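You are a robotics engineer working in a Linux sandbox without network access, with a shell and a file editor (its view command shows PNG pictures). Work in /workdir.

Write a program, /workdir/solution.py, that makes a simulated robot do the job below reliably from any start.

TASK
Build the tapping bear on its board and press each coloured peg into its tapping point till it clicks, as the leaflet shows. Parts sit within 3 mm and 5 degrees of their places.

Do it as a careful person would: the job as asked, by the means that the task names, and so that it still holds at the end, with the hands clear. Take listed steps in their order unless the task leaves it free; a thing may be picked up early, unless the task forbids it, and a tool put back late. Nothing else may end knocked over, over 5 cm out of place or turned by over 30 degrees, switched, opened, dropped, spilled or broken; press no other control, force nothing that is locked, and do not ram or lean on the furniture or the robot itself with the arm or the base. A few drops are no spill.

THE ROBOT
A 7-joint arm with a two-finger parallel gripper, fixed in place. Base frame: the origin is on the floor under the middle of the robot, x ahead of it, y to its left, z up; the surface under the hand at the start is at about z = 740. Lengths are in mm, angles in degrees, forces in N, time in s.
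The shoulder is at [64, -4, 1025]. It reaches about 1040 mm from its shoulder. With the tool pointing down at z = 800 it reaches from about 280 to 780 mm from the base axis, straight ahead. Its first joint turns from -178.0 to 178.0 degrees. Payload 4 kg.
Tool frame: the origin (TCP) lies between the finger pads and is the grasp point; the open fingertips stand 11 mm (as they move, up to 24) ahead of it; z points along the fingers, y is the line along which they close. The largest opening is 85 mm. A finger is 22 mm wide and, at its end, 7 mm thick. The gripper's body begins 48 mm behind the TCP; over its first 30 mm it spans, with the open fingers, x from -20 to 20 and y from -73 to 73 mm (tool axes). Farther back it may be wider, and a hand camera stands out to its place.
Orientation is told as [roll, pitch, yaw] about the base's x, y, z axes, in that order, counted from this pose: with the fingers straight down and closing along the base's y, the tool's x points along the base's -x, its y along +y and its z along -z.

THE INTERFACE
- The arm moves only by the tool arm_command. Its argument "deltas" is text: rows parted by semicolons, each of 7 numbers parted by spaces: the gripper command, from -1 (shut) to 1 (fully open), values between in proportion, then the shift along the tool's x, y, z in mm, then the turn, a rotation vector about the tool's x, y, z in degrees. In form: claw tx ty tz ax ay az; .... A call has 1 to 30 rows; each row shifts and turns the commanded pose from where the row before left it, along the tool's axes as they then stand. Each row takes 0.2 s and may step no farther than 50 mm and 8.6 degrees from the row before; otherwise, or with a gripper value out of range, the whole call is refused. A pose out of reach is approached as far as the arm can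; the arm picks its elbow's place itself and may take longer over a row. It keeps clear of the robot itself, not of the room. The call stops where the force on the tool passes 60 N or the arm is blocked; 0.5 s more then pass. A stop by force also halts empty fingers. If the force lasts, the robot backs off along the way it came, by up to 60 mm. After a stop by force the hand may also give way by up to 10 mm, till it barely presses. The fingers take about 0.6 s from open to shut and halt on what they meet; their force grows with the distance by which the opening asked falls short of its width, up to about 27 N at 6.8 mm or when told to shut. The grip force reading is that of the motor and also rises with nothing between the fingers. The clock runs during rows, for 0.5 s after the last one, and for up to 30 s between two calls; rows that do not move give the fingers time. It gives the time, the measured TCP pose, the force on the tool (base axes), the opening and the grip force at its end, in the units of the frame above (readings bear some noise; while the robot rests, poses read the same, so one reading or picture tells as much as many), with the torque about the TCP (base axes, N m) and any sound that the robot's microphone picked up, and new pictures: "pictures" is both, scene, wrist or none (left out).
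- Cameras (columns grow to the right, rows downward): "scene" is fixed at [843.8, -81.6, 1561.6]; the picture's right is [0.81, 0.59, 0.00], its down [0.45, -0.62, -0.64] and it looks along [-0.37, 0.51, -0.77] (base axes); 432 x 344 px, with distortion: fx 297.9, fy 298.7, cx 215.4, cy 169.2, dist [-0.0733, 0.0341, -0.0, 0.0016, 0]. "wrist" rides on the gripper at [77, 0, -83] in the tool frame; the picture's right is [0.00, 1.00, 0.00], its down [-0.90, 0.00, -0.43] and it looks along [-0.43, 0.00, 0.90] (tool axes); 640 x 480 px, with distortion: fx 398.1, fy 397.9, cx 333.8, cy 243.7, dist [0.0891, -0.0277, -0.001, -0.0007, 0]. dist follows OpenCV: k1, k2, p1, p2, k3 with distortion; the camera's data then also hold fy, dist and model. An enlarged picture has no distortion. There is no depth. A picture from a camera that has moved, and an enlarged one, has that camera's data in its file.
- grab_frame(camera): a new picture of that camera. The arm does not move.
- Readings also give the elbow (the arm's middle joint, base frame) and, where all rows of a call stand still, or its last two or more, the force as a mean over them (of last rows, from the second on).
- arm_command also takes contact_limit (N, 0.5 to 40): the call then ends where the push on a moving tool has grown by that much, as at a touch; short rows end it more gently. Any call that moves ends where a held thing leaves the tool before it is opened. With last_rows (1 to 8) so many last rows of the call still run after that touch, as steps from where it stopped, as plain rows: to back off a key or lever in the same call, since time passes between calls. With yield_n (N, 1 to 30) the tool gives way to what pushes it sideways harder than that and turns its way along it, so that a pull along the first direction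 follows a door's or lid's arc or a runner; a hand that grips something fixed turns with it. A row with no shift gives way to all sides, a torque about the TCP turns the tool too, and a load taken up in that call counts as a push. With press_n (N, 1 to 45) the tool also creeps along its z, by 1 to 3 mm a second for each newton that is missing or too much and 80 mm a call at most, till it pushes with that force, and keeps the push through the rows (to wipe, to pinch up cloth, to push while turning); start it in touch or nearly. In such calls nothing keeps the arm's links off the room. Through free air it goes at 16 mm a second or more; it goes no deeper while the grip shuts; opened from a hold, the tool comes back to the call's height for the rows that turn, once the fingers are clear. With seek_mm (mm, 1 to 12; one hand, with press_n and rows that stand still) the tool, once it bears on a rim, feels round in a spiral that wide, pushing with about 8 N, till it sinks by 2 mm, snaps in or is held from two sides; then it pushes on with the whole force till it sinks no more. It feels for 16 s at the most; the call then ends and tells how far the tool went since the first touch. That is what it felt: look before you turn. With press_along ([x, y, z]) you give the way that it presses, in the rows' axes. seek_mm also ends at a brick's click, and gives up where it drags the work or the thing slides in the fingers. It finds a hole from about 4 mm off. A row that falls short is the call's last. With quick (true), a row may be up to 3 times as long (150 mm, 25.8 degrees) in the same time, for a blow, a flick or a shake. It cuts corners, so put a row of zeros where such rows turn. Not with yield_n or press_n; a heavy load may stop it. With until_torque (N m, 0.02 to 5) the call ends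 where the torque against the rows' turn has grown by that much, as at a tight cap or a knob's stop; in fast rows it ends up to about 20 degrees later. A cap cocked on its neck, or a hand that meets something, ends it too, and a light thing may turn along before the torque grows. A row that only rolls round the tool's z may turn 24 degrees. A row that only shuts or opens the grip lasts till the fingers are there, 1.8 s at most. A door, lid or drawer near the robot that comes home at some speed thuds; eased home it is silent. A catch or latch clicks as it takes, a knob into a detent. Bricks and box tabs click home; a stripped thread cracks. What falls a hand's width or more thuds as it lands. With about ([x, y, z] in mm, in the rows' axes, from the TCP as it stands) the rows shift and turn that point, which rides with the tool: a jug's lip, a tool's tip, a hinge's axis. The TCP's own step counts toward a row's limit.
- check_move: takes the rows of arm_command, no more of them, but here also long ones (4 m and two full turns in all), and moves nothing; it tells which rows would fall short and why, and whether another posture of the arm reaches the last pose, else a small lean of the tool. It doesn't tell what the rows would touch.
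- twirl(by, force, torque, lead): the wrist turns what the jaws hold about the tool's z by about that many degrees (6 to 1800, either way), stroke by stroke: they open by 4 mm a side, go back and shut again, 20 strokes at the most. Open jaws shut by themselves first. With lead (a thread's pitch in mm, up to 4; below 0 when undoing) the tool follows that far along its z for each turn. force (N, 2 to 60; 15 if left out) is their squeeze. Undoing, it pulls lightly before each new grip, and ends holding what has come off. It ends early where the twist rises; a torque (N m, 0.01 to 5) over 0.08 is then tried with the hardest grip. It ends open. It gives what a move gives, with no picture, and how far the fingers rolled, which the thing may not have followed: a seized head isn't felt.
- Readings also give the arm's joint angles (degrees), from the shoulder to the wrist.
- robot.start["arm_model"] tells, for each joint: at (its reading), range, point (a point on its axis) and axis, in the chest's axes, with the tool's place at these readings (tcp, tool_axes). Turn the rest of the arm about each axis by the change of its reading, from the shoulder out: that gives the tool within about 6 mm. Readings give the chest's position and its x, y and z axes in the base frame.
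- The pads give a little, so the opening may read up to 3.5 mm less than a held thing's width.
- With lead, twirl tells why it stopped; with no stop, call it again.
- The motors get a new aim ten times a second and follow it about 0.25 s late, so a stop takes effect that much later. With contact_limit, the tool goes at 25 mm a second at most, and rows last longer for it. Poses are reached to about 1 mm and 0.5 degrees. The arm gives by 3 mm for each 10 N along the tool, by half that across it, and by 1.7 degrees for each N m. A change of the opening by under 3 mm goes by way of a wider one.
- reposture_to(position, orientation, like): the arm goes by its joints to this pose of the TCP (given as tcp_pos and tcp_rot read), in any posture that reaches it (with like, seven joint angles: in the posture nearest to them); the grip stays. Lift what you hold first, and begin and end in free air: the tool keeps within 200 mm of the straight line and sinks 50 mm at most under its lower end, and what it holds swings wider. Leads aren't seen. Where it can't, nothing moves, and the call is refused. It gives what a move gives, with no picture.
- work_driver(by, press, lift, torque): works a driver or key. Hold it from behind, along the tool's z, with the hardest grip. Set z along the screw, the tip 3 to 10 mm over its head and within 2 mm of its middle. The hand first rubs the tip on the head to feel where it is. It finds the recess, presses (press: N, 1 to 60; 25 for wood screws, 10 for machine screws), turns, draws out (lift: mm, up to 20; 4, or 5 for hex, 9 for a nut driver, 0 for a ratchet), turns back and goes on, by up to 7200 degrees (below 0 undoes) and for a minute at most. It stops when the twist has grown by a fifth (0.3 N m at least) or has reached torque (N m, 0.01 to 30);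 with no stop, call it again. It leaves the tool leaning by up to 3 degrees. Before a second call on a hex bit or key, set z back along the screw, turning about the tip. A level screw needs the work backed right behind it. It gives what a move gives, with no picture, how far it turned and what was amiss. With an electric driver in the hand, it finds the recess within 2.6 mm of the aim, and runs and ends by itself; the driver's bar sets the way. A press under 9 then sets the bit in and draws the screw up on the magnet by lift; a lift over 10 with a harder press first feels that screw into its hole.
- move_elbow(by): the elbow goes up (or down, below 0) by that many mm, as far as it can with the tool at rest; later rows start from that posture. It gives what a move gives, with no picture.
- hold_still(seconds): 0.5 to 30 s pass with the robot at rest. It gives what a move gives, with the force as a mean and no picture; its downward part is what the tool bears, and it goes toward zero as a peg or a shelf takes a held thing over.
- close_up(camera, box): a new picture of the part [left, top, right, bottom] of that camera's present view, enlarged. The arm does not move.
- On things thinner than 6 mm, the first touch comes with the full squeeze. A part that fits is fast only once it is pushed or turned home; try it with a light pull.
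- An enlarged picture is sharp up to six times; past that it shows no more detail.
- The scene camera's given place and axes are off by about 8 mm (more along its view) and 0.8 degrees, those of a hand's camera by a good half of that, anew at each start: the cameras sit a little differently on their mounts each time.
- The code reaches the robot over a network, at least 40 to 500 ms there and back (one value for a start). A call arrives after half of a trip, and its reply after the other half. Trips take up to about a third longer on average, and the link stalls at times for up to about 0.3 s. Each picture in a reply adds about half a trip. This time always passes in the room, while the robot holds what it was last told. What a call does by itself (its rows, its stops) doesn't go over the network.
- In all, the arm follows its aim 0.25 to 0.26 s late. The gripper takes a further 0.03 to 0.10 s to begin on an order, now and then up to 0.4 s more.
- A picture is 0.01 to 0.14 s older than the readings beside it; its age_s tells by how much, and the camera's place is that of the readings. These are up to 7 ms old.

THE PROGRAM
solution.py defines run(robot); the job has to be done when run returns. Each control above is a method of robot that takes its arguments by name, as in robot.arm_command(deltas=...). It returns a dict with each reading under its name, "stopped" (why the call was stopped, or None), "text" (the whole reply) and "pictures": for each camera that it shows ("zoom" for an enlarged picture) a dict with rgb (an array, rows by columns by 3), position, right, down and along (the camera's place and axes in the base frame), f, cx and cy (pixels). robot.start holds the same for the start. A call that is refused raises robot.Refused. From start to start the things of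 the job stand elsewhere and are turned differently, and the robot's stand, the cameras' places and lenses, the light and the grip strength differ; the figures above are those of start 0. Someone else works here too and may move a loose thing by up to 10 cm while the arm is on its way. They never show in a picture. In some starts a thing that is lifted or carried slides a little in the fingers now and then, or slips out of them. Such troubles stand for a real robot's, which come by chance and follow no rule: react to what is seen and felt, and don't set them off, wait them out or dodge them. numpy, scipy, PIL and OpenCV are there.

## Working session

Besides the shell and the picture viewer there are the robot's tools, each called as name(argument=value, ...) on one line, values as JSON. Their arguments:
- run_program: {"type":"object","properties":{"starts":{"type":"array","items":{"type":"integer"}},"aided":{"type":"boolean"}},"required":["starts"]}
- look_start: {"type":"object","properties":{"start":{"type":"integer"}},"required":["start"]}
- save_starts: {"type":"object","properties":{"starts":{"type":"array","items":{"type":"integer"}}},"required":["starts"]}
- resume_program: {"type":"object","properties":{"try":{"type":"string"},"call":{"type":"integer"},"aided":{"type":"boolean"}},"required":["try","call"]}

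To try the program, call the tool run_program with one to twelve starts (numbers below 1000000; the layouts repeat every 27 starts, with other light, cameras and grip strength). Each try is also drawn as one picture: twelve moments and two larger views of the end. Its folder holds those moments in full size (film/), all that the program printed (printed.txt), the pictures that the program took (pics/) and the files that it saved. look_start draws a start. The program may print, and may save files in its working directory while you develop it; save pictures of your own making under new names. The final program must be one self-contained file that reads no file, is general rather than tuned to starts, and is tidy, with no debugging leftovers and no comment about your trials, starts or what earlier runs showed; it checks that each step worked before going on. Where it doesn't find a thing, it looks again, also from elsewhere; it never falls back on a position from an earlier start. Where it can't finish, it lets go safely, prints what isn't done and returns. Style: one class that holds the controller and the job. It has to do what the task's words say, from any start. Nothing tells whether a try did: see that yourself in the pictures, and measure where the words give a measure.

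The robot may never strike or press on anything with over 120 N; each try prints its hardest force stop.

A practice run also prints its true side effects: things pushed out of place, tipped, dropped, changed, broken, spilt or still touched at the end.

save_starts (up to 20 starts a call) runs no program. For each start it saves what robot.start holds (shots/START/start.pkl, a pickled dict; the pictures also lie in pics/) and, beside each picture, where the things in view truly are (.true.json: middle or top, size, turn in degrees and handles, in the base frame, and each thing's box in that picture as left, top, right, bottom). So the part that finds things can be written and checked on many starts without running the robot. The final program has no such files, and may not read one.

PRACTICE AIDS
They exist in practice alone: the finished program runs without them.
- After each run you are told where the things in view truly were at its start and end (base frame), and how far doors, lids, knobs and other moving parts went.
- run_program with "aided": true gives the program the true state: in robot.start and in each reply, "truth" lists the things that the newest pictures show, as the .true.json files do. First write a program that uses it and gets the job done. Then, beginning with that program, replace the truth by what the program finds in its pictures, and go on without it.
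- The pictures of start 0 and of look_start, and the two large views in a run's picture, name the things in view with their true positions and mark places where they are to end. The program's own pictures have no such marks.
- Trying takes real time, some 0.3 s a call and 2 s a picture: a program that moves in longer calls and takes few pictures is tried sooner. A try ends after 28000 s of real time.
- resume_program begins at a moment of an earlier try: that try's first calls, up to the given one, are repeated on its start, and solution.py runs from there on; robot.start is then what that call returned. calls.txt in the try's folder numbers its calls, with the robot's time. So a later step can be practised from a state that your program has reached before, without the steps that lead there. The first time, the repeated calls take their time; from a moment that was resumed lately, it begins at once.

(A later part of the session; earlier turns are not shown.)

```bash
cd /workdir && ls -la . dev src && wc -l src/*.py && cat dev/build.sh && cat src/a_geometry.py src/b_kit.py
```

```text
.:
total 104
drwxr-xr-x  9 agent agent  4096 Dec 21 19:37 .
drwxr-xr-x 22 root  root   4096 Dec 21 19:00 ..
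drwx------  3 agent agent  4096 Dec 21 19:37 .config
drwxr-xr-x  2 agent agent  4096 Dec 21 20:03 dev
drwxr-xr-x  2 agent agent  4096 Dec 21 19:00 pics
drwxr-xr-x 21 agent agent  4096 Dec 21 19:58 runs
drwxr-xr-x 32 agent agent  4096 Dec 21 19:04 shots
-rw-r--r--  1 agent agent 65742 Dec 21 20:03 solution.py
drwxr-xr-x  2 agent agent  4096 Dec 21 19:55 src
drwxr-xr-x  3 agent agent  4096 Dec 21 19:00 start0

dev:
total 5984
drwxr-xr-x 2 agent agent    4096 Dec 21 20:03 .
drwxr-xr-x 9 agent agent    4096 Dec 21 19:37 ..
-rw-r--r-- 1 agent agent    8848 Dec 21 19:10 ba.py
-rw-r--r-- 1 agent agent    2081 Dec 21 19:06 base.py
-rwxr-xr-x 1 agent agent     438 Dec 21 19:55 build.sh
-rw-r--r-- 1 agent agent    5250 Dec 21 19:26 cal.pkl
-rw-r--r-- 1 agent agent    1633 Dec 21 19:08 cam.py
-rw-r--r-- 1 agent agent     918 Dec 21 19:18 hand.py
-rw-r--r-- 1 agent agent    4089 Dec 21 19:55 hook.py
-rw-r--r-- 1 agent agent 2123589 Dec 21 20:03 m1.png
-rw-r--r-- 1 agent agent 1270792 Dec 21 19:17 m2.png
-rw-r--r-- 1 agent agent  859083 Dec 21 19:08 m3.png
-rw-r--r-- 1 agent agent 1691129 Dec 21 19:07 m4.png
-rw-r--r-- 1 agent agent     427 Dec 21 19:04 mont.py
-rw-r--r-- 1 agent agent    1925 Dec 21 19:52 off.py
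-rw-r--r-- 1 agent agent    4012 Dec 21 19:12 p.pkl
-rw-r--r-- 1 agent agent    1532 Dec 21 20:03 rv.py
-rw-r--r-- 1 agent agent   61653 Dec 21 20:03 sol.py
-rw-r--r-- 1 agent agent     784 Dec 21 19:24 t1.py
-rw-r--r-- 1 agent agent    1515 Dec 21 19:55 t10.py
-rw-r--r-- 1 agent agent     915 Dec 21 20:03 t11.py
-rw-r--r-- 1 agent agent     551 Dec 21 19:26 t2.py
-rw-r--r-- 1 agent agent    1702 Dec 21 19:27 t3.py
-rw-r--r-- 1 agent agent     554 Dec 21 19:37 t4.py
-rw-r--r-- 1 agent agent    1089 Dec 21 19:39 t5.py
-rw-r--r-- 1 agent agent    1339 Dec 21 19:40 t6.py
-rw-r--r-- 1 agent agent    1675 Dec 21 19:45 t7.py
-rw-r--r-- 1 agent agent    1257 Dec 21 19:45 t8.py
-rw-r--r-- 1 agent agent     402 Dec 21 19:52 t9.py

src:
total 76
drwxr-xr-x 2 agent agent  4096 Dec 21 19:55 .
drwxr-xr-x 9 agent agent  4096 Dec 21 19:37 ..
-rw-r--r-- 1 agent agent  4083 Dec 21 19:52 a_geometry.py
-rw-r--r-- 1 agent agent  7362 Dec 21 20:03 b_kit.py
-rw-r--r-- 1 agent agent  8428 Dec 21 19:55 c_hand.py
-rw-r--r-- 1 agent agent 18506 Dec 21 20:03 d_vision.py
-rw-r--r-- 1 agent agent 23269 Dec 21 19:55 e_job.py
  123 src/a_geometry.py
  120 src/b_kit.py
  166 src/c_hand.py
  342 src/d_vision.py
  433 src/e_job.py
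 1184 total
#!/bin/bash
cd /workdir
python - "$@" <<'P'
import glob,sys
parts=[open(f).read().strip('\n') for f in sorted(glob.glob('src/*.py'))]
s='\n\n\n'.join(parts)+'\n'
open('dev/sol.py','w').write(s)
if 'hook' in sys.argv: open('solution.py','w').write(s+open('dev/hook.py').read())
if 'final' in sys.argv: open('solution.py','w').write(s)
P
python -m pyflakes dev/sol.py 2>/dev/null; python -c "import sys;sys.path.insert(0,'dev');import sol"
"""Builds the tapping bear on its board and presses the eight pegs home.

The hand camera is calibrated on the board. Every thing is found and tracked by fitting its edges
in the pictures, also while it is held. Grasps are chosen against a height map of the table and the
arm's reach; what cannot go to its place in one move is first set down in a better pose.
"""
from functools import cache
from itertools import product
from types import SimpleNamespace

import cv2
import numpy as np
from scipy import fft
from scipy.spatial.transform import Rotation


# ---------------------------------------------------------------------------------------------
# Poses are 4 x 4 matrices; lengths are in mm and angles in degrees.
# ---------------------------------------------------------------------------------------------

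def frame(x=0.0, y=0.0, z=0.0, yaw=0.0, pitch=0.0, roll=0.0):
    (ca, cb, cc), (sa, sb, sc) = (f(np.radians([yaw, pitch, roll])) for f in (np.cos, np.sin))
    return np.array([[ca * cb, ca * sb * sc - sa * cc, ca * sb * cc + sa * sc, x],
                     [sa * cb, sa * sb * sc + ca * cc, sa * sb * cc - ca * sc, y],
                     [-sb, cb * sc, cb * cc, z],
                     [0.0, 0.0, 0.0, 1.0]])


FINGERS_DOWN = np.diag([-1.0, 1.0, -1.0, 1.0])


def inverse(pose):
    out = np.eye(4)
    out[:3, :3] = pose[:3, :3].T
    out[:3, 3] = -pose[:3, :3].T @ pose[:3, 3]
    return out


def apply(pose, points):
    return np.asarray(points, float) @ pose[:3, :3].T + pose[:3, 3]


def raised(pose, height):
    return frame(z=height) @ pose


def nudged(pose, step, axes):
    """The pose shifted by step[:3] and turned about its own origin by step[3:], along given axes."""
    out = pose.copy()
    out[:3, :3] = cv2.Rodrigues(axes @ np.radians(step[3:]))[0] @ pose[:3, :3]
    out[:3, 3] += axes @ step[:3]
    return out


def heading(vector):
    return np.degrees(np.arctan2(vector[1], vector[0]))


def wrap(angle):
    return (angle + 180.0) % 360.0 - 180.0


def lean(pose):
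    """The angle of the pose's z axis from the vertical."""
    return np.degrees(np.arccos(np.clip(pose[2, 2], -1.0, 1.0)))


def gap(a, b):
    """The level distance between two poses."""
    return np.linalg.norm(a[:2, 3] - b[:2, 3])


def turn_between(a, b):
    return np.degrees(np.arccos(np.clip((np.trace(a[:3, :3].T @ b[:3, :3]) - 1) / 2, -1.0, 1.0)))


def unit(vectors):
    return vectors / (np.linalg.norm(vectors, axis=-1, keepdims=True) + 1e-9)


def oval(x, y, a, b=None, start=0.0, end=360.0):
    t = np.radians(np.linspace(start, end, 48, endpoint=end - start < 360))
    return np.c_[x + a * np.cos(t), y + (b or a) * np.sin(t)]


def oblong(a, b):
    return np.array([[-a, -b], [a, -b], [a, b], [-a, b]], float)


def hull(points):
    return cv2.convexHull(np.asarray(points, np.float32))[:, 0].astype(float)


def moved(pose, outline, z=0.0):
    return apply(pose, np.c_[outline, np.full(len(outline), z)])


def inside(outline, points, margin=0.0):
    """Which points lie in a convex, counter-clockwise outline that has grown by the margin."""
    along = unit(np.roll(outline, -1, 0) - outline)
    outward = np.c_[along[:, 1], -along[:, 0]]
    return (points @ outward.T - (outline * outward).sum(1)).max(-1) < margin


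def walk(outline, spacing):
    """Evenly spaced points on a closed outline (further columns ride along), with outward normals."""
    ring = np.vstack([outline, outline[:1]])
    run = np.r_[0.0, np.cumsum(np.linalg.norm(np.diff(ring[:, :2], axis=0), axis=1))]
    count = max(8, int(run[-1] / spacing))
    at = (np.arange(count) + 0.5) * run[-1] / count
    points = np.stack([np.interp(at, run, column) for column in ring.T], 1)
    along = unit(np.diff(ring[:, :2], axis=0))[np.searchsorted(run, at) - 1]
    return points, np.c_[along[:, 1], -along[:, 0]]


def paint(canvas, outline, value):
    cv2.fillConvexPoly(canvas, np.round(np.clip(outline, -2e4, 2e4) * 16).astype(np.int32), value, shift=4)


def disc(radius):
    return cv2.getStructuringElement(cv2.MORPH_ELLIPSE, (2 * int(radius) + 1,) * 2)


# ---------------------------------------------------------------------------------------------
# The kit. A flat part is a stack of convex faces (outline, height, colour, is it a raised solid).
# ---------------------------------------------------------------------------------------------

PAINT = dict(grey=(115, 115, 112), brown=(130, 92, 66), cream=(190, 160, 110), teal=(112, 146, 136),
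             shade=(85, 115, 106), hole=(45, 32, 24), black=(48, 48, 45), red=(140, 44, 42),
             orange=(195, 100, 42), yellow=(195, 160, 45), green=(46, 92, 48), blue=(50, 78, 140),
             purple=(84, 54, 110), pink=(182, 108, 120), white=(185, 180, 170))
TABLE = 740.0
BOARD_TOP, PART_TOP, KNOB_TOP = 14.0, 16.0, 28.0

# A peg's origin is the middle of its cap, and its z axis points from the stem to the cap.
PEG_RADIUS, CAP_HALF, STEM_RADIUS, PEG_FOOT = 7.4, 10.0, 4.2, 20.0
CAP, STEM = (np.vstack([np.c_[oval(0, 0, radius), np.full(48, z)] for radius, z in profile]) for profile in (
    [(PEG_RADIUS, -CAP_HALF), (PEG_RADIUS, CAP_HALF - 3.0), (6.8, CAP_HALF - 1.0), (4.8, CAP_HALF)],
    [(STEM_RADIUS - 0.7, -PEG_FOOT), (STEM_RADIUS, 1.0 - PEG_FOOT), (STEM_RADIUS, -CAP_HALF)]))

# The places on the board and the tapping points in their parts, both in the leaflet's order.
PLACES = [('body', frame(0.2, -56.7, BOARD_TOP)), ('head', frame(0.0, 74.85, BOARD_TOP)),
          ('arm', frame(92.45, -30.05, BOARD_TOP, -24.9)), ('arm', frame(-92.55, -30.05, BOARD_TOP, 204.9)),
          ('leg', frame(79.85, -115.7, BOARD_TOP, -34.6)), ('leg', frame(-79.95, -115.7, BOARD_TOP, 214.6))]
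POINTS = dict(red=('head', (-0.05, 42.9, PART_TOP)), orange=('head', (17.1, 14.6, PART_TOP)),
              yellow=('head', (54.5, -2.6, PART_TOP)), green=('head', (-42.45, -20.8, PART_TOP)),
              purple=('head', (0.0, -57.55, PART_TOP)), blue=('head', (0.0, -27.8, KNOB_TOP)),
              pink=('body', (-20.15, 44.55, PART_TOP)), white=('body', (42.6, 5.35, PART_TOP)))
STEPS = PLACES + [(colour, dict(PLACES)[part] @ frame(x, y, z + CAP_HALF))
                  for colour, (part, (x, y, z)) in POINTS.items()]
HOLES = dict(body=[(17.7, 43.6), (-0.5, -49.7)], head=[(58.4, 45.95), (-58.4, 45.95)],
             arm=[(-24.0, 0.0), (2.15, 0.0)], leg=[(-21.9, 0.0), (-0.8, 0.0)],
             block=list(product((-54.0, -18.0, 18.0, 54.0), (-19.7, 19.7))))
KNOBS = dict(body=(0.0, -7.1, 25.9, 29.9), head=(0.0, -25.75, 23.8, 20.8))


def tone(rgb):
    """Colours as log chroma (two channels) and log brightness: light and shade only shift the last."""
    logs = np.log(np.asarray(rgb, np.float32) + 8)
    return logs @ np.array([[1, 0, 0.2], [-1, -1, 0.2], [0, 1, 0.2]], np.float32)


TONES = {name: tone(rgb) for name, rgb in PAINT.items()}


def faces_of(kind, mounted=False):
    """The faces of a part, named by its kind, or of the board, named by the tuple of the steps done on it."""
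    def holes(z, radius=5.4):
        return [(oval(x, y, radius), z, 'hole', False) for x, y in HOLES[kind] if not mounted]

    def rings(z):
        return [(oval(x, y, radius), z, colour, False)
                for name, (part, (x, y, height)) in POINTS.items() if (part, height) == (kind, z)
                for radius, colour in ((9.25, name), (5.7, 'hole' if z == PART_TOP else 'cream'))]

    def paw(x):
        return [(outline, PART_TOP, 'cream', False) for outline in
                (oval(x, 0, 6.65, 8.2), oval(x + 12.05, 0, 2.9), oval(x + 9, 8.1, 2.9), oval(x + 9, -8.1, 2.9))]

    if kind == 'body':
        return ([(oval(0, 6.6, 55.2, 68.0, 126.5, 413.5), 15.1, 'brown', True)] + holes(15.3) + rings(PART_TOP)
                + [(oval(*KNOBS[kind]), 27.1, 'cream', True)])
    if kind == 'head':
        return ([(oval(x, y, 22.9), 12.6, 'brown', True) for x, y in HOLES[kind]] + holes(12.6)
                + [(oval(0, -6.3, 72.2, 62.3), 15.1, 'brown', True)] + rings(PART_TOP)
                + [(oval(x, -1.6, 5.5), PART_TOP, 'black', False) for x in (-30.35, 30.35)]
                + [(oval(*KNOBS[kind]), 27.1, 'cream', True)] + rings(KNOB_TOP)
                + [(oval(0, -12.7, 8.0, 4.65), KNOB_TOP, 'black', False)])
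    if kind == 'arm':
        return [(hull([*oval(-22, 0, 18), *oval(22, 0, 18)]), 15.1, 'brown', True)] + holes(15.3) + paw(20.35)
    if kind == 'leg':
        return ([(hull([*oval(-21.7, 0, 18.1), *oval(17.5, 0, 22.6, 24.7)]), 15.1, 'brown', True)]
                + holes(15.3) + paw(17.85))
    if kind == 'block':
        return [(oblong(70, 35), PART_TOP, 'cream', True)] + holes(15.3, 4.7)
    if kind in POINTS:
        return [(oval(0, 0, PEG_RADIUS), CAP_HALF - 0.9, kind, True)]
    faces = [(oblong(138, 158), BOARD_TOP, 'teal', True)]
    for step, (part, place) in enumerate(PLACES):
        if step not in kind:
            faces += [(moved(place, outline)[:, :2], BOARD_TOP, 'shade', False)
                      for outline, z, _, solid in faces_of(part) if solid and z < PART_TOP]
            faces += [(oval(x, y, 4.8), 27.1, 'cream', True) for x, y, _ in moved(place, HOLES[part])]
    return faces + [(moved(STEPS[step][1], outline)[:, :2], z + STEPS[step][1][2, 3], colour, solid)
                    for step in kind for outline, z, colour, solid in faces_of(STEPS[step][0], True)]


@cache
def model_of(kind):
    """A flat thing's visible edges, with the colour step at each, its solids and a small plan view of it."""
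    faces = faces_of(kind)
    edges = []
    for index, (outline, z, colour, solid) in enumerate(faces):
        points, normals = walk(outline, np.clip(np.ptp(outline, axis=0).max() / 9, 2.5, 7.0))
        beside = np.tile(TONES['grey'], (len(points), 1))
        foot = np.full(len(points), 0.9 if solid else z)
        bare = np.ones(len(points), bool)
        for other, (sheet, height, other_colour, _) in enumerate(faces):
            if other < index:
                around = inside(sheet, points + normals * 0.7)
                beside[around] = TONES[other_colour]
                foot[around] = height + 0.9 if solid else z
            elif other > index:
                bare &= ~inside(sheet, points, 0.7)
        step, wall = TONES[colour] - beside, TONES['cream' if colour == 'teal' else colour] - beside
        bare &= np.linalg.norm(step, axis=1) > 0.05
        edges.append(np.c_[points, 0 * foot + z, step, points, foot, wall, normals, 0 * foot][bare])
    edges = np.vstack(edges)
    cell = 6.0 if isinstance(kind, tuple) else 3.0
    cells = np.ceil(np.abs(edges[:, :2]).max(0) / cell).astype(int) + 2
    plan = np.tile(TONES['grey'], (cells[1] * 8, cells[0] * 8, 1))
    for outline, _, colour, _ in faces:
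        paint(plan, (outline / cell + cells) * 4 - 0.5, TONES[colour].tolist())
    solids = [np.vstack([moved(np.eye(4), outline, height) for height in (0.0, np.ceil(z))])
              for outline, z, _, solid in faces if solid]
    return SimpleNamespace(tops=edges[:, :6], feet=edges[:, 6:12], normals=edges[:, 12:], solids=solids, cell=cell,
                           top=np.ceil(faces[0][1]), radius=np.linalg.norm(edges[:, :2], axis=1).max(),
                           plan=cv2.resize(plan, None, fx=0.25, fy=0.25, interpolation=cv2.INTER_AREA))


def solids_of(kind, pose):
    """The thing as convex clouds of points."""
    return [apply(pose, cloud) for cloud in ((CAP, STEM) if kind in POINTS else model_of(kind).solids)]
```

```bash
cd /workdir && cat src/c_hand.py src/d_vision.py
```

```text
# ---------------------------------------------------------------------------------------------
# The hand and the arm: what they can reach, what they would touch, and how they can hold a thing.
# ---------------------------------------------------------------------------------------------

SHOULDER = np.array([60.0, 0.0, 1025.0])
UPPER_ARM, FOREARM, WRIST_TO_TOOL = 420.7, 314.4, 309.5
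CAMERA = np.array([77.0, 0.0, -83.0])
WIDE_OPEN = 85.0
MARGINS = (1, 4, 10)
MAP_HALF = 750


def fingertip(width):
    """How far the fingertips stand ahead of the tool point at this opening."""
    return np.sqrt(57.5 ** 2 - (width / 2 - 5.5) ** 2) - 33.2


def finger_boxes(width):
    """The fingers as boxes in the tool frame, each as its ranges along x, y and z."""
    tip, pad = fingertip(width), width / 2
    finger = [((-11, 11), (pad, pad + 7), (tip - 38, tip)), ((-7.5, 7.5), (pad, pad + 14), (tip - 38, tip - 5.5)),
              ((-19, 19), (pad, pad + 17), (-60, tip - 37)), ((-14, 14), (pad, pad + 34), (-60, tip - 43))]
    return finger + [(x, (-y[1], -y[0]), z) for x, y, z in finger]


PALM_BOXES = [((-23, 23), (-78, 78), (-103, -44)), ((-48, 48), (-48, 48), (-330, -100)),
              ((-62, -28), (-23, 23), (-123, -82)), ((62, 103), (-19, 19), (-119, -81)),
              ((0, 82), (-50, 50), (-172, -134))]


def corners(box):
    return np.array(list(product(*box)), float)


@cache
def hand_points(width):
    """Points all over the hand's skin; they lie closest on the fingertips."""
    clouds = []
    for box in finger_boxes(width) + PALM_BOXES:
        spacing = (5, 5, 8) if box[2][1] > 0 else (14, 14, 25)
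        grid = corners([np.linspace(low, high, int((high - low) / step) + 2) for (low, high), step in zip(box, spacing)])
        clouds.append(grid[np.isclose(grid[..., None], np.array(box)).any((1, 2))])
    return np.vstack(clouds).astype(np.float32)


def posture(tools):
    """With the elbow up: the wrist's distance from the shoulder, its bend, and its twist."""
    ahead = tools[..., :3, 2]
    wrist = tools[..., :3, 3] - WRIST_TO_TOOL * ahead - SHOULDER
    reach = np.linalg.norm(wrist, axis=-1, keepdims=True)
    side = unit(np.cross([0, 0, 1.0], wrist))
    along = (UPPER_ARM ** 2 - FOREARM ** 2 + reach ** 2) / (2 * reach)
    elbow = unit(wrist) * along + np.cross(unit(wrist), side) * np.sqrt(np.maximum(UPPER_ARM ** 2 - along ** 2, 0))
    forearm = unit(wrist - elbow)
    hinge = unit(np.cross(forearm, ahead))
    bend = np.degrees(np.arccos(np.clip((forearm * ahead).sum(-1), -1, 1)))
    twist = np.degrees(np.arctan2((hinge * tools[..., :3, 0]).sum(-1), -(hinge * tools[..., :3, 1]).sum(-1)))
    return reach[..., 0], np.where((hinge * side).sum(-1) > 0.2, bend, -bend), twist


def strain(tools, slack=0.0):
    """What these tool poses cost the arm; it is endless for those that it cannot take."""
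    reach, bend, twist = posture(tools)
    tilt = np.degrees(np.arccos(np.clip(-tools[..., 2, 2], -1, 1)))
    cost = (np.maximum(reach - 690, 0) / 12 + np.maximum(30 - bend, 0) / 5 + np.maximum(bend - 95, 0) / 5
            + np.maximum(np.abs(twist) - 110, 0) / 12 + np.abs(twist) / 150)
    able = ((reach < 722 + slack) & (reach > 300) & (bend > 15 - slack) & (bend < 108 + slack)
            & (np.abs(twist) < 152 + slack) & (tilt < 56 + slack))
    return np.where(able, cost, np.inf)


def relief_of(clouds, middle):
    """The heights of these solids over the table, in 1 mm cells, grown sideways by each margin."""
    corner = middle[:2] - MAP_HALF
    heights = np.zeros((2 * MAP_HALF,) * 2, np.uint8)
    for cloud in sorted(clouds, key=lambda cloud: cloud[:, 2].max()):
        paint(heights, hull(cloud[:, :2]) - corner, int(np.clip(round(cloud[:, 2].max() - TABLE), 0, 255)))
    return SimpleNamespace(corner=corner, heights=[heights] + [cv2.dilate(heights, disc(m)) for m in MARGINS])


def height_at(relief, spot):
    column, row = np.clip(np.round(spot[:2] - relief.corner), 0, 2 * MAP_HALF - 1).astype(int)
    return TABLE + float(relief.heights[0][row, column])


def headroom(relief, poses, points):
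    """How far the points, carried by each pose, stay over the relief: one row for each of its margins."""
    room = np.empty((len(relief.heights), len(poses)))
    shifted = (frame(*(0.5 - relief.corner), -TABLE) @ poses).astype(np.float32)
    for start in range(0, len(poses), 200):
        batch = shifted[start:start + 200]
        x, y, z = np.moveaxis(batch[:, :3, :3] @ points.T.astype(np.float32) + batch[:, :3, 3:], 1, 0)
        cells = np.clip(y, 0, 2 * MAP_HALF - 1).astype(int) * 2 * MAP_HALF + np.clip(x, 0, 2 * MAP_HALF - 1).astype(int)
        room[:, start:start + 200] = [(z - heights.take(cells)).min(1) for heights in relief.heights]
    return room


def toll(relief, tools, opening, hover=45.0):
    """What it costs to come straight down to each of these tool poses with this opening."""
    cost = np.maximum(strain(tools), strain(raised(tools, hover)))
    able = np.isfinite(cost)
    tight = headroom(relief, tools[able], hand_points(round(opening))) < 0.6
    cost[able] += np.where(tight[1], np.inf, 4.0 * tight[2] + 1.0 * tight[3])
    return cost


def grip_at(contact, pitch, depth, width, aside=0.0):
    """The tool pose whose pads cover a contact frame's origin, with their lowest corner `depth` under it."""
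    sine, cosine = abs(np.sin(np.radians(pitch))), np.cos(np.radians(pitch))
    across = np.clip(aside - 0.15 * pitch, -7, 7)
    behind = (depth - (11 + np.sign(pitch) * across) * sine) / cosine
    return contact @ frame(pitch=pitch) @ FINGERS_DOWN @ frame(-across, 0, behind - fingertip(width))


def grips_of(kind, pose):
    """The ways to take a thing that lies so: its pose in the tool frame, its width there, and a cost."""
    grips = []

    def add(contact, pitches, depth, width, cost, aside=0.0):
        for pitch in pitches:
            tool = grip_at(contact, pitch, depth, width, aside)
            grips.append(SimpleNamespace(kind=kind, pose=inverse(tool) @ pose, width=width,
                                         cost=cost + (pitch / 15) ** 2 + 0.3 * (pitch < 0)))

    pitches = (0, 8, -8, 16, -16, 24, -24, 32, -32, 40, 48)
    if kind in KNOBS:
        x, y, a, b = KNOBS[kind]
        for yaw in range(0, 360, 15):
            sine, cosine = np.sin(np.radians(yaw)), np.cos(np.radians(yaw))
            add(pose @ frame(x, y, 23.0, yaw), pitches, 5.4, 2 * np.hypot(a * sine, b * cosine),
                abs(y * sine) / 6 + abs(sine * cosine))
    elif kind not in POINTS:
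        spots = [(x, 36.0, abs(x) / 15) for x in (0, 10, 20, -10, -20)] if kind == 'arm' else [(17.5, 49.4, 0.0)]
        for (x, width, cost), yaw in product(spots, (0, 180)):
            add(pose @ frame(x, 0, 10.0, yaw), pitches, 6.5, width, cost)
            add(pose @ frame(x, 0, 14.0, yaw), (0,), 2.7, width, cost + 4)
    elif lean(pose) < 45:
        for yaw in range(0, 360, 15):
            contact = frame(*pose[:2, 3], pose[2, 3] + 3, yaw)
            add(contact, pitches, 6.0, 2 * PEG_RADIUS, 0.0)
            for aside in (5, -5):
                add(contact, (0, 16, 32), 6.0, 2 * PEG_RADIUS, 1.5, aside)
    elif lean(pose) < 135:
        contact = frame(*pose[:3, 3], heading(pose[:, 2]))
        add(contact, (0, 20, 35, 45, 55), 6.0, 2 * PEG_RADIUS, 0.0)
        add(contact @ frame(yaw=180), (0, -20, -35, -45), 6.0, 2 * PEG_RADIUS, 0.0)
        for yaw in (90, -90):
            add(contact @ frame((CAP_HALF - PEG_FOOT) / 2, yaw=yaw), pitches, 6.0, CAP_HALF + PEG_FOOT, 10.0)
    else:
        for yaw in range(0, 360, 15):
            add(frame(*pose[:3, 3], yaw), (35, 45, 55, -35, -45), 6.0, 2 * PEG_RADIUS, 0.0)
    return grips


def sweep(start, end):
    """Close-set tool poses from one to the other; the hand spins the way that the wrist allows."""
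    ends = []
    for pose in (start, end):
        tilt = unit(np.cross([0, 0, -1.0], pose[:3, 2])) * np.arccos(np.clip(-pose[2, 2], -1, 1))
        spin = heading(pose[:3, 3] - SHOULDER) + posture(pose)[2]
        spin += wrap(heading(cv2.Rodrigues(-tilt)[0] @ pose[:3, 0]) - spin)
        ends.append(np.r_[pose[:3, 3], np.degrees(tilt), spin])
    change = ends[1] - ends[0]
    count = int(max(np.linalg.norm(change[:3]) / 20, np.linalg.norm(change[3:]) / 7)) + 2
    return np.array([nudged(frame(yaw=at[6] + 180) @ FINGERS_DOWN, at[:6], np.eye(3))
                     for at in np.linspace(*ends, count)])

# ---------------------------------------------------------------------------------------------
# Seeing: things are found in a plan view and then fitted, edge by edge, in the picture itself.
# ---------------------------------------------------------------------------------------------

FLAT = np.array([30.0, 30.0, 0.0, 0.0, 0.0, 30.0])
ANYHOW = np.array([30.0, 30.0, 15.0, 10.0, 10.0, 30.0])


def view_of(picture, mount, gains):
    told = np.eye(4)
    told[:3] = np.c_[picture['right'], picture['down'], picture['along'], picture['position']]
    rgb = (picture['rgb'] * gains).astype(np.float32)
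    blank = np.zeros(rgb.shape[:2], np.uint8)
    return SimpleNamespace(told=told, pose=told @ mount, rgb=rgb, tones=tone(rgb),
                           focal=np.array([picture['f'], picture.get('fy', picture['f'])]),
                           centre=np.array([picture['cx'], picture['cy']]),
                           dist=np.array(picture.get('dist', np.zeros(5)), float),
                           free=blank + 1, wood=blank.copy(), rings=blank.copy(), distances=None)


def altered(record, **changes):
    return SimpleNamespace(**{**vars(record), **changes})


def project(view, points):
    x, y, z = np.moveaxis(apply(inverse(view.pose), points), -1, 0)
    x, y = x / np.maximum(z, 1.0), y / np.maximum(z, 1.0)
    k1, k2, p1, p2 = view.dist[:4]
    r2 = np.minimum(x * x + y * y, 1.6)
    swell = 1 + k1 * r2 + k2 * r2 * r2
    return np.stack([x * swell + 2 * p1 * x * y + p2 * (r2 + 2 * x * x),
                     y * swell + 2 * p2 * x * y + p1 * (r2 + 2 * y * y)], -1) * view.focal + view.centre


def ground(view, pixels, height):
    """Where the rays of these pixels meet a level plane."""
    rays = cv2.undistortPoints(((np.reshape(pixels, (-1, 1, 2)) - view.centre) / view.focal), np.eye(3), view.dist)
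    rays = np.c_[rays[:, 0], np.ones(len(rays))] @ view.pose[:3, :3].T
    return view.pose[:3, 3] + rays * ((height - view.pose[2, 3]) / np.minimum(rays[:, 2:], -0.05))


def sample(image, pixels, method=cv2.INTER_LINEAR):
    return cv2.remap(image, pixels.astype(np.float32), None, method)


def shown(view, pixels):
    return sample(view.free, pixels.reshape(len(pixels), -1, 2), cv2.INTER_NEAREST).reshape(pixels.shape[:-1]) > 0


def zoom(view, point):
    """Pixels per mm at this point."""
    return view.focal[0] / max(apply(inverse(view.pose), point)[2], 20.0)


def cover(view, canvas, clouds, value, margin=0):
    """Paints what these clouds of points hide in the view."""
    for cloud in clouds:
        if apply(inverse(view.pose), cloud)[:, 2].max() > 20:
            outline = hull(np.clip(project(view, cloud), -5e3, 5e3))
            paint(canvas, outline, value)
            if margin:
                cv2.polylines(canvas, [np.round(outline).astype(np.int32)], True, value, 2 * int(margin) + 1)
    return canvas


def edges_of(view, kind, pose):
    """The edges that the thing turns to the camera: points and tangents in its frame, and colour steps."""
    eye = apply(inverse(pose), view.pose[:3, 3])
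    if kind not in POINTS:
        model = model_of(kind)
        near = ((eye - model.tops[:, :3]) * model.normals).sum(1, keepdims=True) > 0
        edges = np.where(near, model.feet, model.tops)
        return edges[:, :3], np.cross([0, 0, 1], model.normals), edges[:, 3:]
    front, back = ((STEM, CAP) if eye[2] < -CAP_HALF else (CAP, STEM))
    edges, screen = [], None
    for mesh in (front, back):
        pixels = project(view, apply(pose, mesh))
        order = cv2.convexHull(pixels.astype(np.float32), clockwise=True, returnPoints=False)[:, 0]
        rim, across = walk(np.c_[pixels[order], mesh[order]], 1.2 * zoom(view, pose[:3, 3]))
        tangents = np.c_[-across[:, 1], across[:, 0], np.zeros(len(rim))] @ (inverse(pose) @ view.pose)[:3, :3].T
        steps = np.zeros((len(rim), 3))
        keep = np.ones(len(rim), bool) if screen is None else ~inside(screen, rim[:, :2], 1.5)
        edges.append(np.c_[rim[:, 2:], tangents, steps][keep])
        screen = hull(pixels)
    edges = np.vstack(edges)
    return edges[:, :3], edges[:, 3:6], edges[:, 6:]


def match(view, kind, pose, reach):
    """Looks across each visible edge, up to `reach` mm to either side, for where it really lies."""
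    points, tangents, steps = edges_of(view, kind, pose)
    pixels = project(view, apply(pose, points))
    along = unit(project(view, apply(pose, points + 0.2 * tangents)) - pixels)
    across = np.c_[-along[:, 1], along[:, 0]]
    keep = shown(view, pixels + 3 * across) & shown(view, pixels - 3 * across)
    if keep.sum() < 8:
        return None
    points, steps, pixels, across = points[keep], steps[keep], pixels[keep], across[keep]
    span = int(np.clip(reach * zoom(view, pose[:3, 3]), 2, 40))
    offsets = np.arange(-span - 3, span + 4)
    probes = pixels[:, None] + offsets[:, None] * across[:, None]
    if kind in POINTS:
        rgb = sample(view.rgb, probes) / 100
        tones = rgb - rgb.mean(2, keepdims=True) * (0.4 if kind == 'white' else 0.85)
        steps = tones[:, :3].mean(1) - tones[:, -3:].mean(1)
    else:
        tones = sample(view.tones, probes)
    profile = (tones * (steps / np.maximum((steps ** 2).sum(1), 0.006)[:, None])[:, None]).sum(2)
    fall = (profile[:, :-4] + profile[:, 1:-3] - profile[:, 3:-1] - profile[:, 4:]) / 2
    fall *= shown(view, probes[:, :-4]) & shown(view, probes[:, 4:])
    merit = np.minimum(fall, 0.8 + 0.1 * fall) * (1 - 0.4 * (offsets[2:-2] / (span + 1)) ** 2)
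    merit[:, 1:-1] *= (fall[:, 1:-1] >= fall[:, :-2]) & (fall[:, 1:-1] >= fall[:, 2:])
    best = merit[:, 1:-1].argmax(1) + 1
    before, peak, after = (fall[np.arange(len(best)), best + k] for k in (-1, 0, 1))
    offset = offsets[best + 2] + np.clip((before - after) / (2 * (before - 2 * peak + after) - 1e-6), -0.5, 0.5)
    weights = np.clip((merit[np.arange(len(best)), best] - 0.12) / 0.25, 0, 1)
    return SimpleNamespace(points=points, pixels=pixels + offset[:, None] * across, across=across,
                           weights=weights, share=keep.mean())


def misses(view, found, pose):
    return ((project(view, apply(pose, found.points)) - found.pixels) * found.across).sum(1)


def solve(errors, weights, guess, freedom, tolerance):
    """Robust least squares; `freedom` is the spread of each unknown about zero (0 holds it fixed)."""
    guess, free = guess.copy(), np.flatnonzero(freedom)
    for _ in range(3):
        error = errors(guess)
        slopes = np.stack([(errors(guess + 0.02 * axis) - error) / 0.02 for axis in np.eye(len(guess))[free]])
        weighted = slopes * weights / (1 + (error / tolerance) ** 2) ** 2
        guess[free] -= np.linalg.solve(weighted @ slopes.T + np.diag(freedom[free] ** -2.0),
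                                       weighted @ error + guess[free] / freedom[free] ** 2)
    return guess


def fit(views, kind, pose, freedom=FLAT, axes=np.eye(3), reaches=(6, 4, 2, 1.2)):
    """The pose that fits the pictures best, the share of its visible edges that agree, and the share in view."""
    def errors(step):
        return np.concatenate([misses(view, found, nudged(pose, step, axes)) for view, found in matches])

    step, scale = np.zeros(6), max(zoom(view, pose[:3, 3]) for view in views)
    for reach in reaches:
        matches = [(view, match(view, kind, nudged(pose, step, axes), reach)) for view in views]
        matches = [(view, found) for view, found in matches if found]
        if not matches:
            return SimpleNamespace(kind=kind, pose=pose, support=0.0, share=0.0)
        weights = np.concatenate([found.weights for _, found in matches])
        step = solve(errors, weights, step, freedom, max(0.7 * reach * scale, 1.2))
    return SimpleNamespace(kind=kind, pose=nudged(pose, step, axes), share=max(found.share for _, found in matches),
                           support=(weights * (np.abs(errors(step)) < max(0.9 * scale, 1.1))).mean())


def plan_view(view, height, cell, radius, unseen):
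    """The picture laid on a level plane, and the place of its first cell."""
    rows, columns = view.free.shape
    spots = ground(view, corners(((0, columns), (0, rows))), height)[:, :2]
    low = np.maximum(spots.min(0), view.pose[:2, 3] - radius) - 40
    high = np.minimum(spots.max(0), view.pose[:2, 3] + radius) + 40
    x, y = np.meshgrid(np.arange(low[0], high[0], cell), np.arange(low[1], high[1], cell))
    pixels = project(view, np.dstack([x, y, 0 * x + height]))
    blur = max(0.4 * cell * view.focal[0] / (view.pose[2, 3] - height), 0.5)
    plan = sample(cv2.GaussianBlur(view.tones, (0, 0), blur), pixels)
    plan[~shown(view, pixels)] = unseen
    return plan, low


def spot_parts(view, kind, floor=TABLE, radius=420, count=4):
    """Poses at which a flat part may lie, the likeliest first."""
    model = model_of(kind)
    plan, low = plan_view(view, floor + model.top, model.cell, radius,
                          [*TONES['grey'][:2], np.median(view.tones[::8, ::8, 2])])
    half = int(model.radius / model.cell) + 3
    window = (2 * half + 1,) * 2
    spread = cv2.blur((plan ** 2).sum(2), window) - (cv2.blur(plan, window) ** 2).sum(2)
    size = [fft.next_fast_len(side + 2 * half, True) for side in spread.shape]
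    spectrum = fft.rfft2(cv2.copyMakeBorder(plan, *[half] * 4, cv2.BORDER_REPLICATE), size, (0, 1))
    middle = (np.array(model.plan.shape[1::-1]) - 1) / 2
    yaws, scores, poses = np.arange(0, 360, 7.5), [], []
    for yaw in yaws:
        turn = cv2.getRotationMatrix2D(tuple(middle), -yaw, 1.0)
        turn[:, 2] += half - middle
        pattern = cv2.warpAffine(model.plan, turn, window, borderMode=cv2.BORDER_REPLICATE)
        mask = cv2.dilate((np.abs(pattern - TONES['grey']).sum(2) > 0.05).astype(np.uint8), disc(2))
        pattern = (pattern - pattern[mask > 0].mean(0)) * mask[..., None]
        score = fft.irfft2((spectrum * fft.rfft2(pattern / np.linalg.norm(pattern), size, (0, 1)).conj()).sum(2), size)
        scores.append(score[:len(plan), :plan.shape[1]])
    scores = np.array(scores) / np.sqrt(spread + 0.03)
    for _ in range(count):
        index, row, column = np.unravel_index(scores.argmax(), scores.shape)
        poses.append(frame(*(low + np.array([column, row]) * model.cell), floor, yaws[index]))
        alike = np.abs(wrap(yaws - yaws[index])) < 40
        scores[alike, max(row - 7, 0):row + 8, max(column - 7, 0):column + 8] = -np.inf
    return poses


def likeness(view, name):
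    """How surely each pixel's hue is that of this peg (or of wood) and of nothing else in the kit."""
    if view.distances is None:
        groups = {peg: (peg,) for peg in POINTS} | dict(white=('grey',), teal=('teal',), wood=('cream', 'brown'))
        view.distances = {group: np.min([cv2.magnitude(*cv2.split(view.tones[..., :2] - TONES[colour][:2]))
                                         for colour in colours], 0) for group, colours in groups.items()}
    rest = np.min([distance for other, distance in view.distances.items() if other != name], 0)
    return np.clip(3 * rest / (rest + view.distances[name] + 1e-6) - 1, 0, 1)


def peg_looks(view, colour):
    """How much each pixel looks like this peg's cap, and how much like its stem."""
    scale = min(view.focal[0] / (view.pose[2, 3] - TABLE - 20), 3.0)
    cap = likeness(view, colour)
    if colour == 'white':
        light = cv2.GaussianBlur(view.tones[..., 2], (0, 0), 0.8)
        around = cv2.morphologyEx(light, cv2.MORPH_OPEN, np.ones((2 * int(13 * scale) + 1,) * 2, np.uint8))
        plain = np.median(light[cap > 0.8][::7]) if cap.mean() > 0.1 else 0.0
        cap = cap * np.clip((light - np.maximum(around, plain - 0.1) - 0.04) / 0.2, 0, 1)
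    if colour == 'pink':
        cap = cap * (1 - cv2.dilate(cv2.blur(likeness(view, 'red'), (3, 3)), disc(3 * scale)))
    cap = cv2.morphologyEx(cap * (view.free > 0) * (view.rings == 0),
                           cv2.MORPH_CLOSE, disc(5 * scale))
    if colour in ('red', 'orange', 'yellow'):
        cap = cv2.dilate(cap, disc(1))
    stem = np.where(view.wood > 0, 0.3, likeness(view, 'wood')) * (1 - cv2.dilate(cap, disc(1)))
    return np.dstack([cap, stem * (view.free > 0)]).astype(np.float32)


def spot_pegs(view, looks, count=4):
    """Places at which the view shows a blob of a cap's colour and size."""
    plan, low = plan_view(altered(view, tones=looks), TABLE + 15, 2.0, 420, 0.0)
    plan = cv2.morphologyEx(plan[..., 0], cv2.MORPH_TOPHAT, disc(7))
    blobs = cv2.GaussianBlur(plan, (0, 0), 2.2) - cv2.GaussianBlur(plan, (0, 0), 7.0)
    rows, columns = np.nonzero((blobs > 0.22) & (blobs == cv2.dilate(blobs, disc(7))))
    return [low + 2.0 * np.array([columns[i], rows[i]]) for i in np.argsort(-blobs[rows, columns])[:count]]


def peg_overlap(view, looks, colour, pose, shifts):
    """For each shift of the peg: the area that it shares with its looks, and the mean of the two areas."""
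    scale = zoom(view, pose[:3, 3])
    shrink = min(1.0, 1.5 / scale)
    middle = project(view, pose[:3, 3])
    places = (project(view, pose[:3, 3] + shifts) - middle) * shrink
    half, slack = int(30 * scale * shrink), int(min(np.abs(places).max() + 2, 120))
    cap, stem, lit = np.zeros((3, 2 * half + 1, 2 * half + 1), np.float32)
    skin = apply(pose, CAP)
    for canvas, cloud in ((cap, skin), (stem, apply(pose, STEM)), (lit, skin[skin[:, 2] > skin[:, 2].max() - 8])):
        paint(canvas, hull((project(view, cloud) - middle) * shrink + half), 1.0)
    stem *= 1 - cap
    around = cv2.dilate(cap + stem, disc(5 * scale * shrink))
    if colour == 'white':
        around, cap = around - 0.7 * (cap - lit), lit + 0.3 * (cap - lit)
    span = np.arange(-half - slack, half + slack + 1) / shrink
    patch = sample(looks, np.dstack(np.meshgrid(span, span)) + middle)
    on_cap, on_stem, near = (sample(cv2.matchTemplate(patch[..., channel], pattern, cv2.TM_CCORR), places + slack)
                             for channel, pattern in ((0, cap), (1, stem), (0, around)))
    return on_cap + on_stem, (cap.sum() + near + 0.6 * stem.sum() + 1.4 * on_stem) / 2 - 0.15 * on_stem


def place_peg(views, looks, colour, spot, floor, reach):
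    """The peg's resting pose near a spot: on its stem, on its head or on its side, as the views show it."""
    span = np.linspace(-reach, reach, 41)
    shifts = np.dstack([*np.meshgrid(span, span), np.zeros((41, 41))])
    rests = ([frame(z=PEG_FOOT), frame(z=CAP_HALF, roll=180)]
             + [frame(z=PEG_RADIUS, yaw=yaw, pitch=90) for yaw in range(0, 360, 15)])
    options = []
    for rest in rests:
        pose = frame(*spot[:2], floor) @ rest
        shared, whole = np.sum([peg_overlap(*pair, colour, pose, shifts) for pair in zip(views, looks)], 0)
        scores = shared / whole - 0.05 * (lean(pose) > 45)
        options.append((scores.max(), frame(*shifts.reshape(-1, 3)[scores.argmax()]) @ pose))
    score, pose = max(options, key=lambda option: option[0])
    found = fit(views, colour, pose, np.array([1.5, 1.5, 0, 0, 0, 8.0 * (45 < lean(pose) < 135)]), reaches=(2, 1.5))
    return altered(found, score=score)


def in_sight(view, point, radius):
    """Whether the view shows the whole of a level square round the point."""
    return shown(view, project(view, point + corners(((-radius, 0, radius), (-radius, 0, radius), (0,))))).all()


def find_leaflet(views, board):
    """The standing leaflet as a stair of slabs, from the bright line of its lower edge behind the board."""
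    x, y = np.meshgrid(np.arange(-450, 451, 3.0), np.arange(150, 340, 3.0))
    options = []
    for yaw in range(-30, 31, 2):
        axes = board @ frame(yaw=yaw)
        rises, counts = 0.0, 0.0
        for view in views:
            pixels = project(view, apply(axes, np.dstack([x, y, 0 * x])))
            light, seen = sample(view.tones, pixels)[..., 2], shown(view, pixels)
            seen = seen[4:] & seen[:-4]
            rises, counts = rises + np.clip(light[4:] - light[:-4], -0.1, 0.25) * seen, counts + seen
        scores = cv2.blur((rises - 0.08 * counts) / np.maximum(counts, 1), (140, 2), borderType=cv2.BORDER_CONSTANT)
        row, column = np.unravel_index(scores.argmax(), scores.shape)
        options.append((scores.max(), axes @ frame(x[0, column], y[row + 1, 0])))
    score, edge = max(options, key=lambda option: option[0])
    if score < 0.05:
        return []
    return [apply(edge, corners(((-225, 225), (0.42 * (height - 15) - 8, 205), (height,))))
            for height in range(15, 271, 15)]


def find_boxes(views):
    """The large blue things beside the work, as solids."""
    boxes = []
    for view in views:
        plan, low = plan_view(altered(view, tones=likeness(view, 'blue')), TABLE + 50, 3.0, 250, 0.0)
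        blue = cv2.morphologyEx((plan > 0.5).astype(np.uint8), cv2.MORPH_OPEN, disc(1))
        for outline in cv2.findContours(blue, cv2.RETR_EXTERNAL, cv2.CHAIN_APPROX_SIMPLE)[0]:
            if cv2.contourArea(outline) > 200:
                boxes.append(moved(np.eye(4), low + 3.0 * outline[:, 0], TABLE + 65))
    return boxes


def calibrate(views, board, mount):
    """The hand camera's true place on its mount, and the board's pose, from several views of the board."""
    freedom = np.array([5, 5, 6, 0.6, 0.6, 0.6, 50, 50, 0.3, 0, 0, 20.0])

    def guess(step):
        return mount @ nudged(np.eye(4), step[:6], np.eye(3)), nudged(board, step[6:], np.eye(3))

    def errors(step):
        camera, pose = guess(step)
        return np.concatenate([misses(altered(view, pose=view.told @ camera), found, pose)
                               for view, found in zip(views, matches)])

    for view in views:
        view.board = fit([view], (), board, ANYHOW, reaches=(14, 10, 6, 3, 2))
    views = [view for view in views if view.board.support > 0.5]
    matches = [match(view, (), view.board.pose, 1.2) for view in views]
    step = np.zeros(12)
    for tolerance in (50, 10, 3, 1):
        step = solve(errors, np.concatenate([found.weights for found in matches]), step, freedom, tolerance)
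    return *guess(step), len(views), np.median(np.abs(errors(step)))


def white_balance(view, board):
    """The gains that give the board its known colour."""
    spots = [(x, y) for x in np.arange(-125, 126, 10) for y in np.arange(-145, 146, 10)]
    pixels = project(view, moved(board, np.array(spots, float), BOARD_TOP))
    colours = sample(view.rgb, pixels[None])[0][shown(view, pixels)]
    gains = np.median(np.array(PAINT['teal']) / np.maximum(colours, 1), axis=0)
    return gains / gains[1]
```

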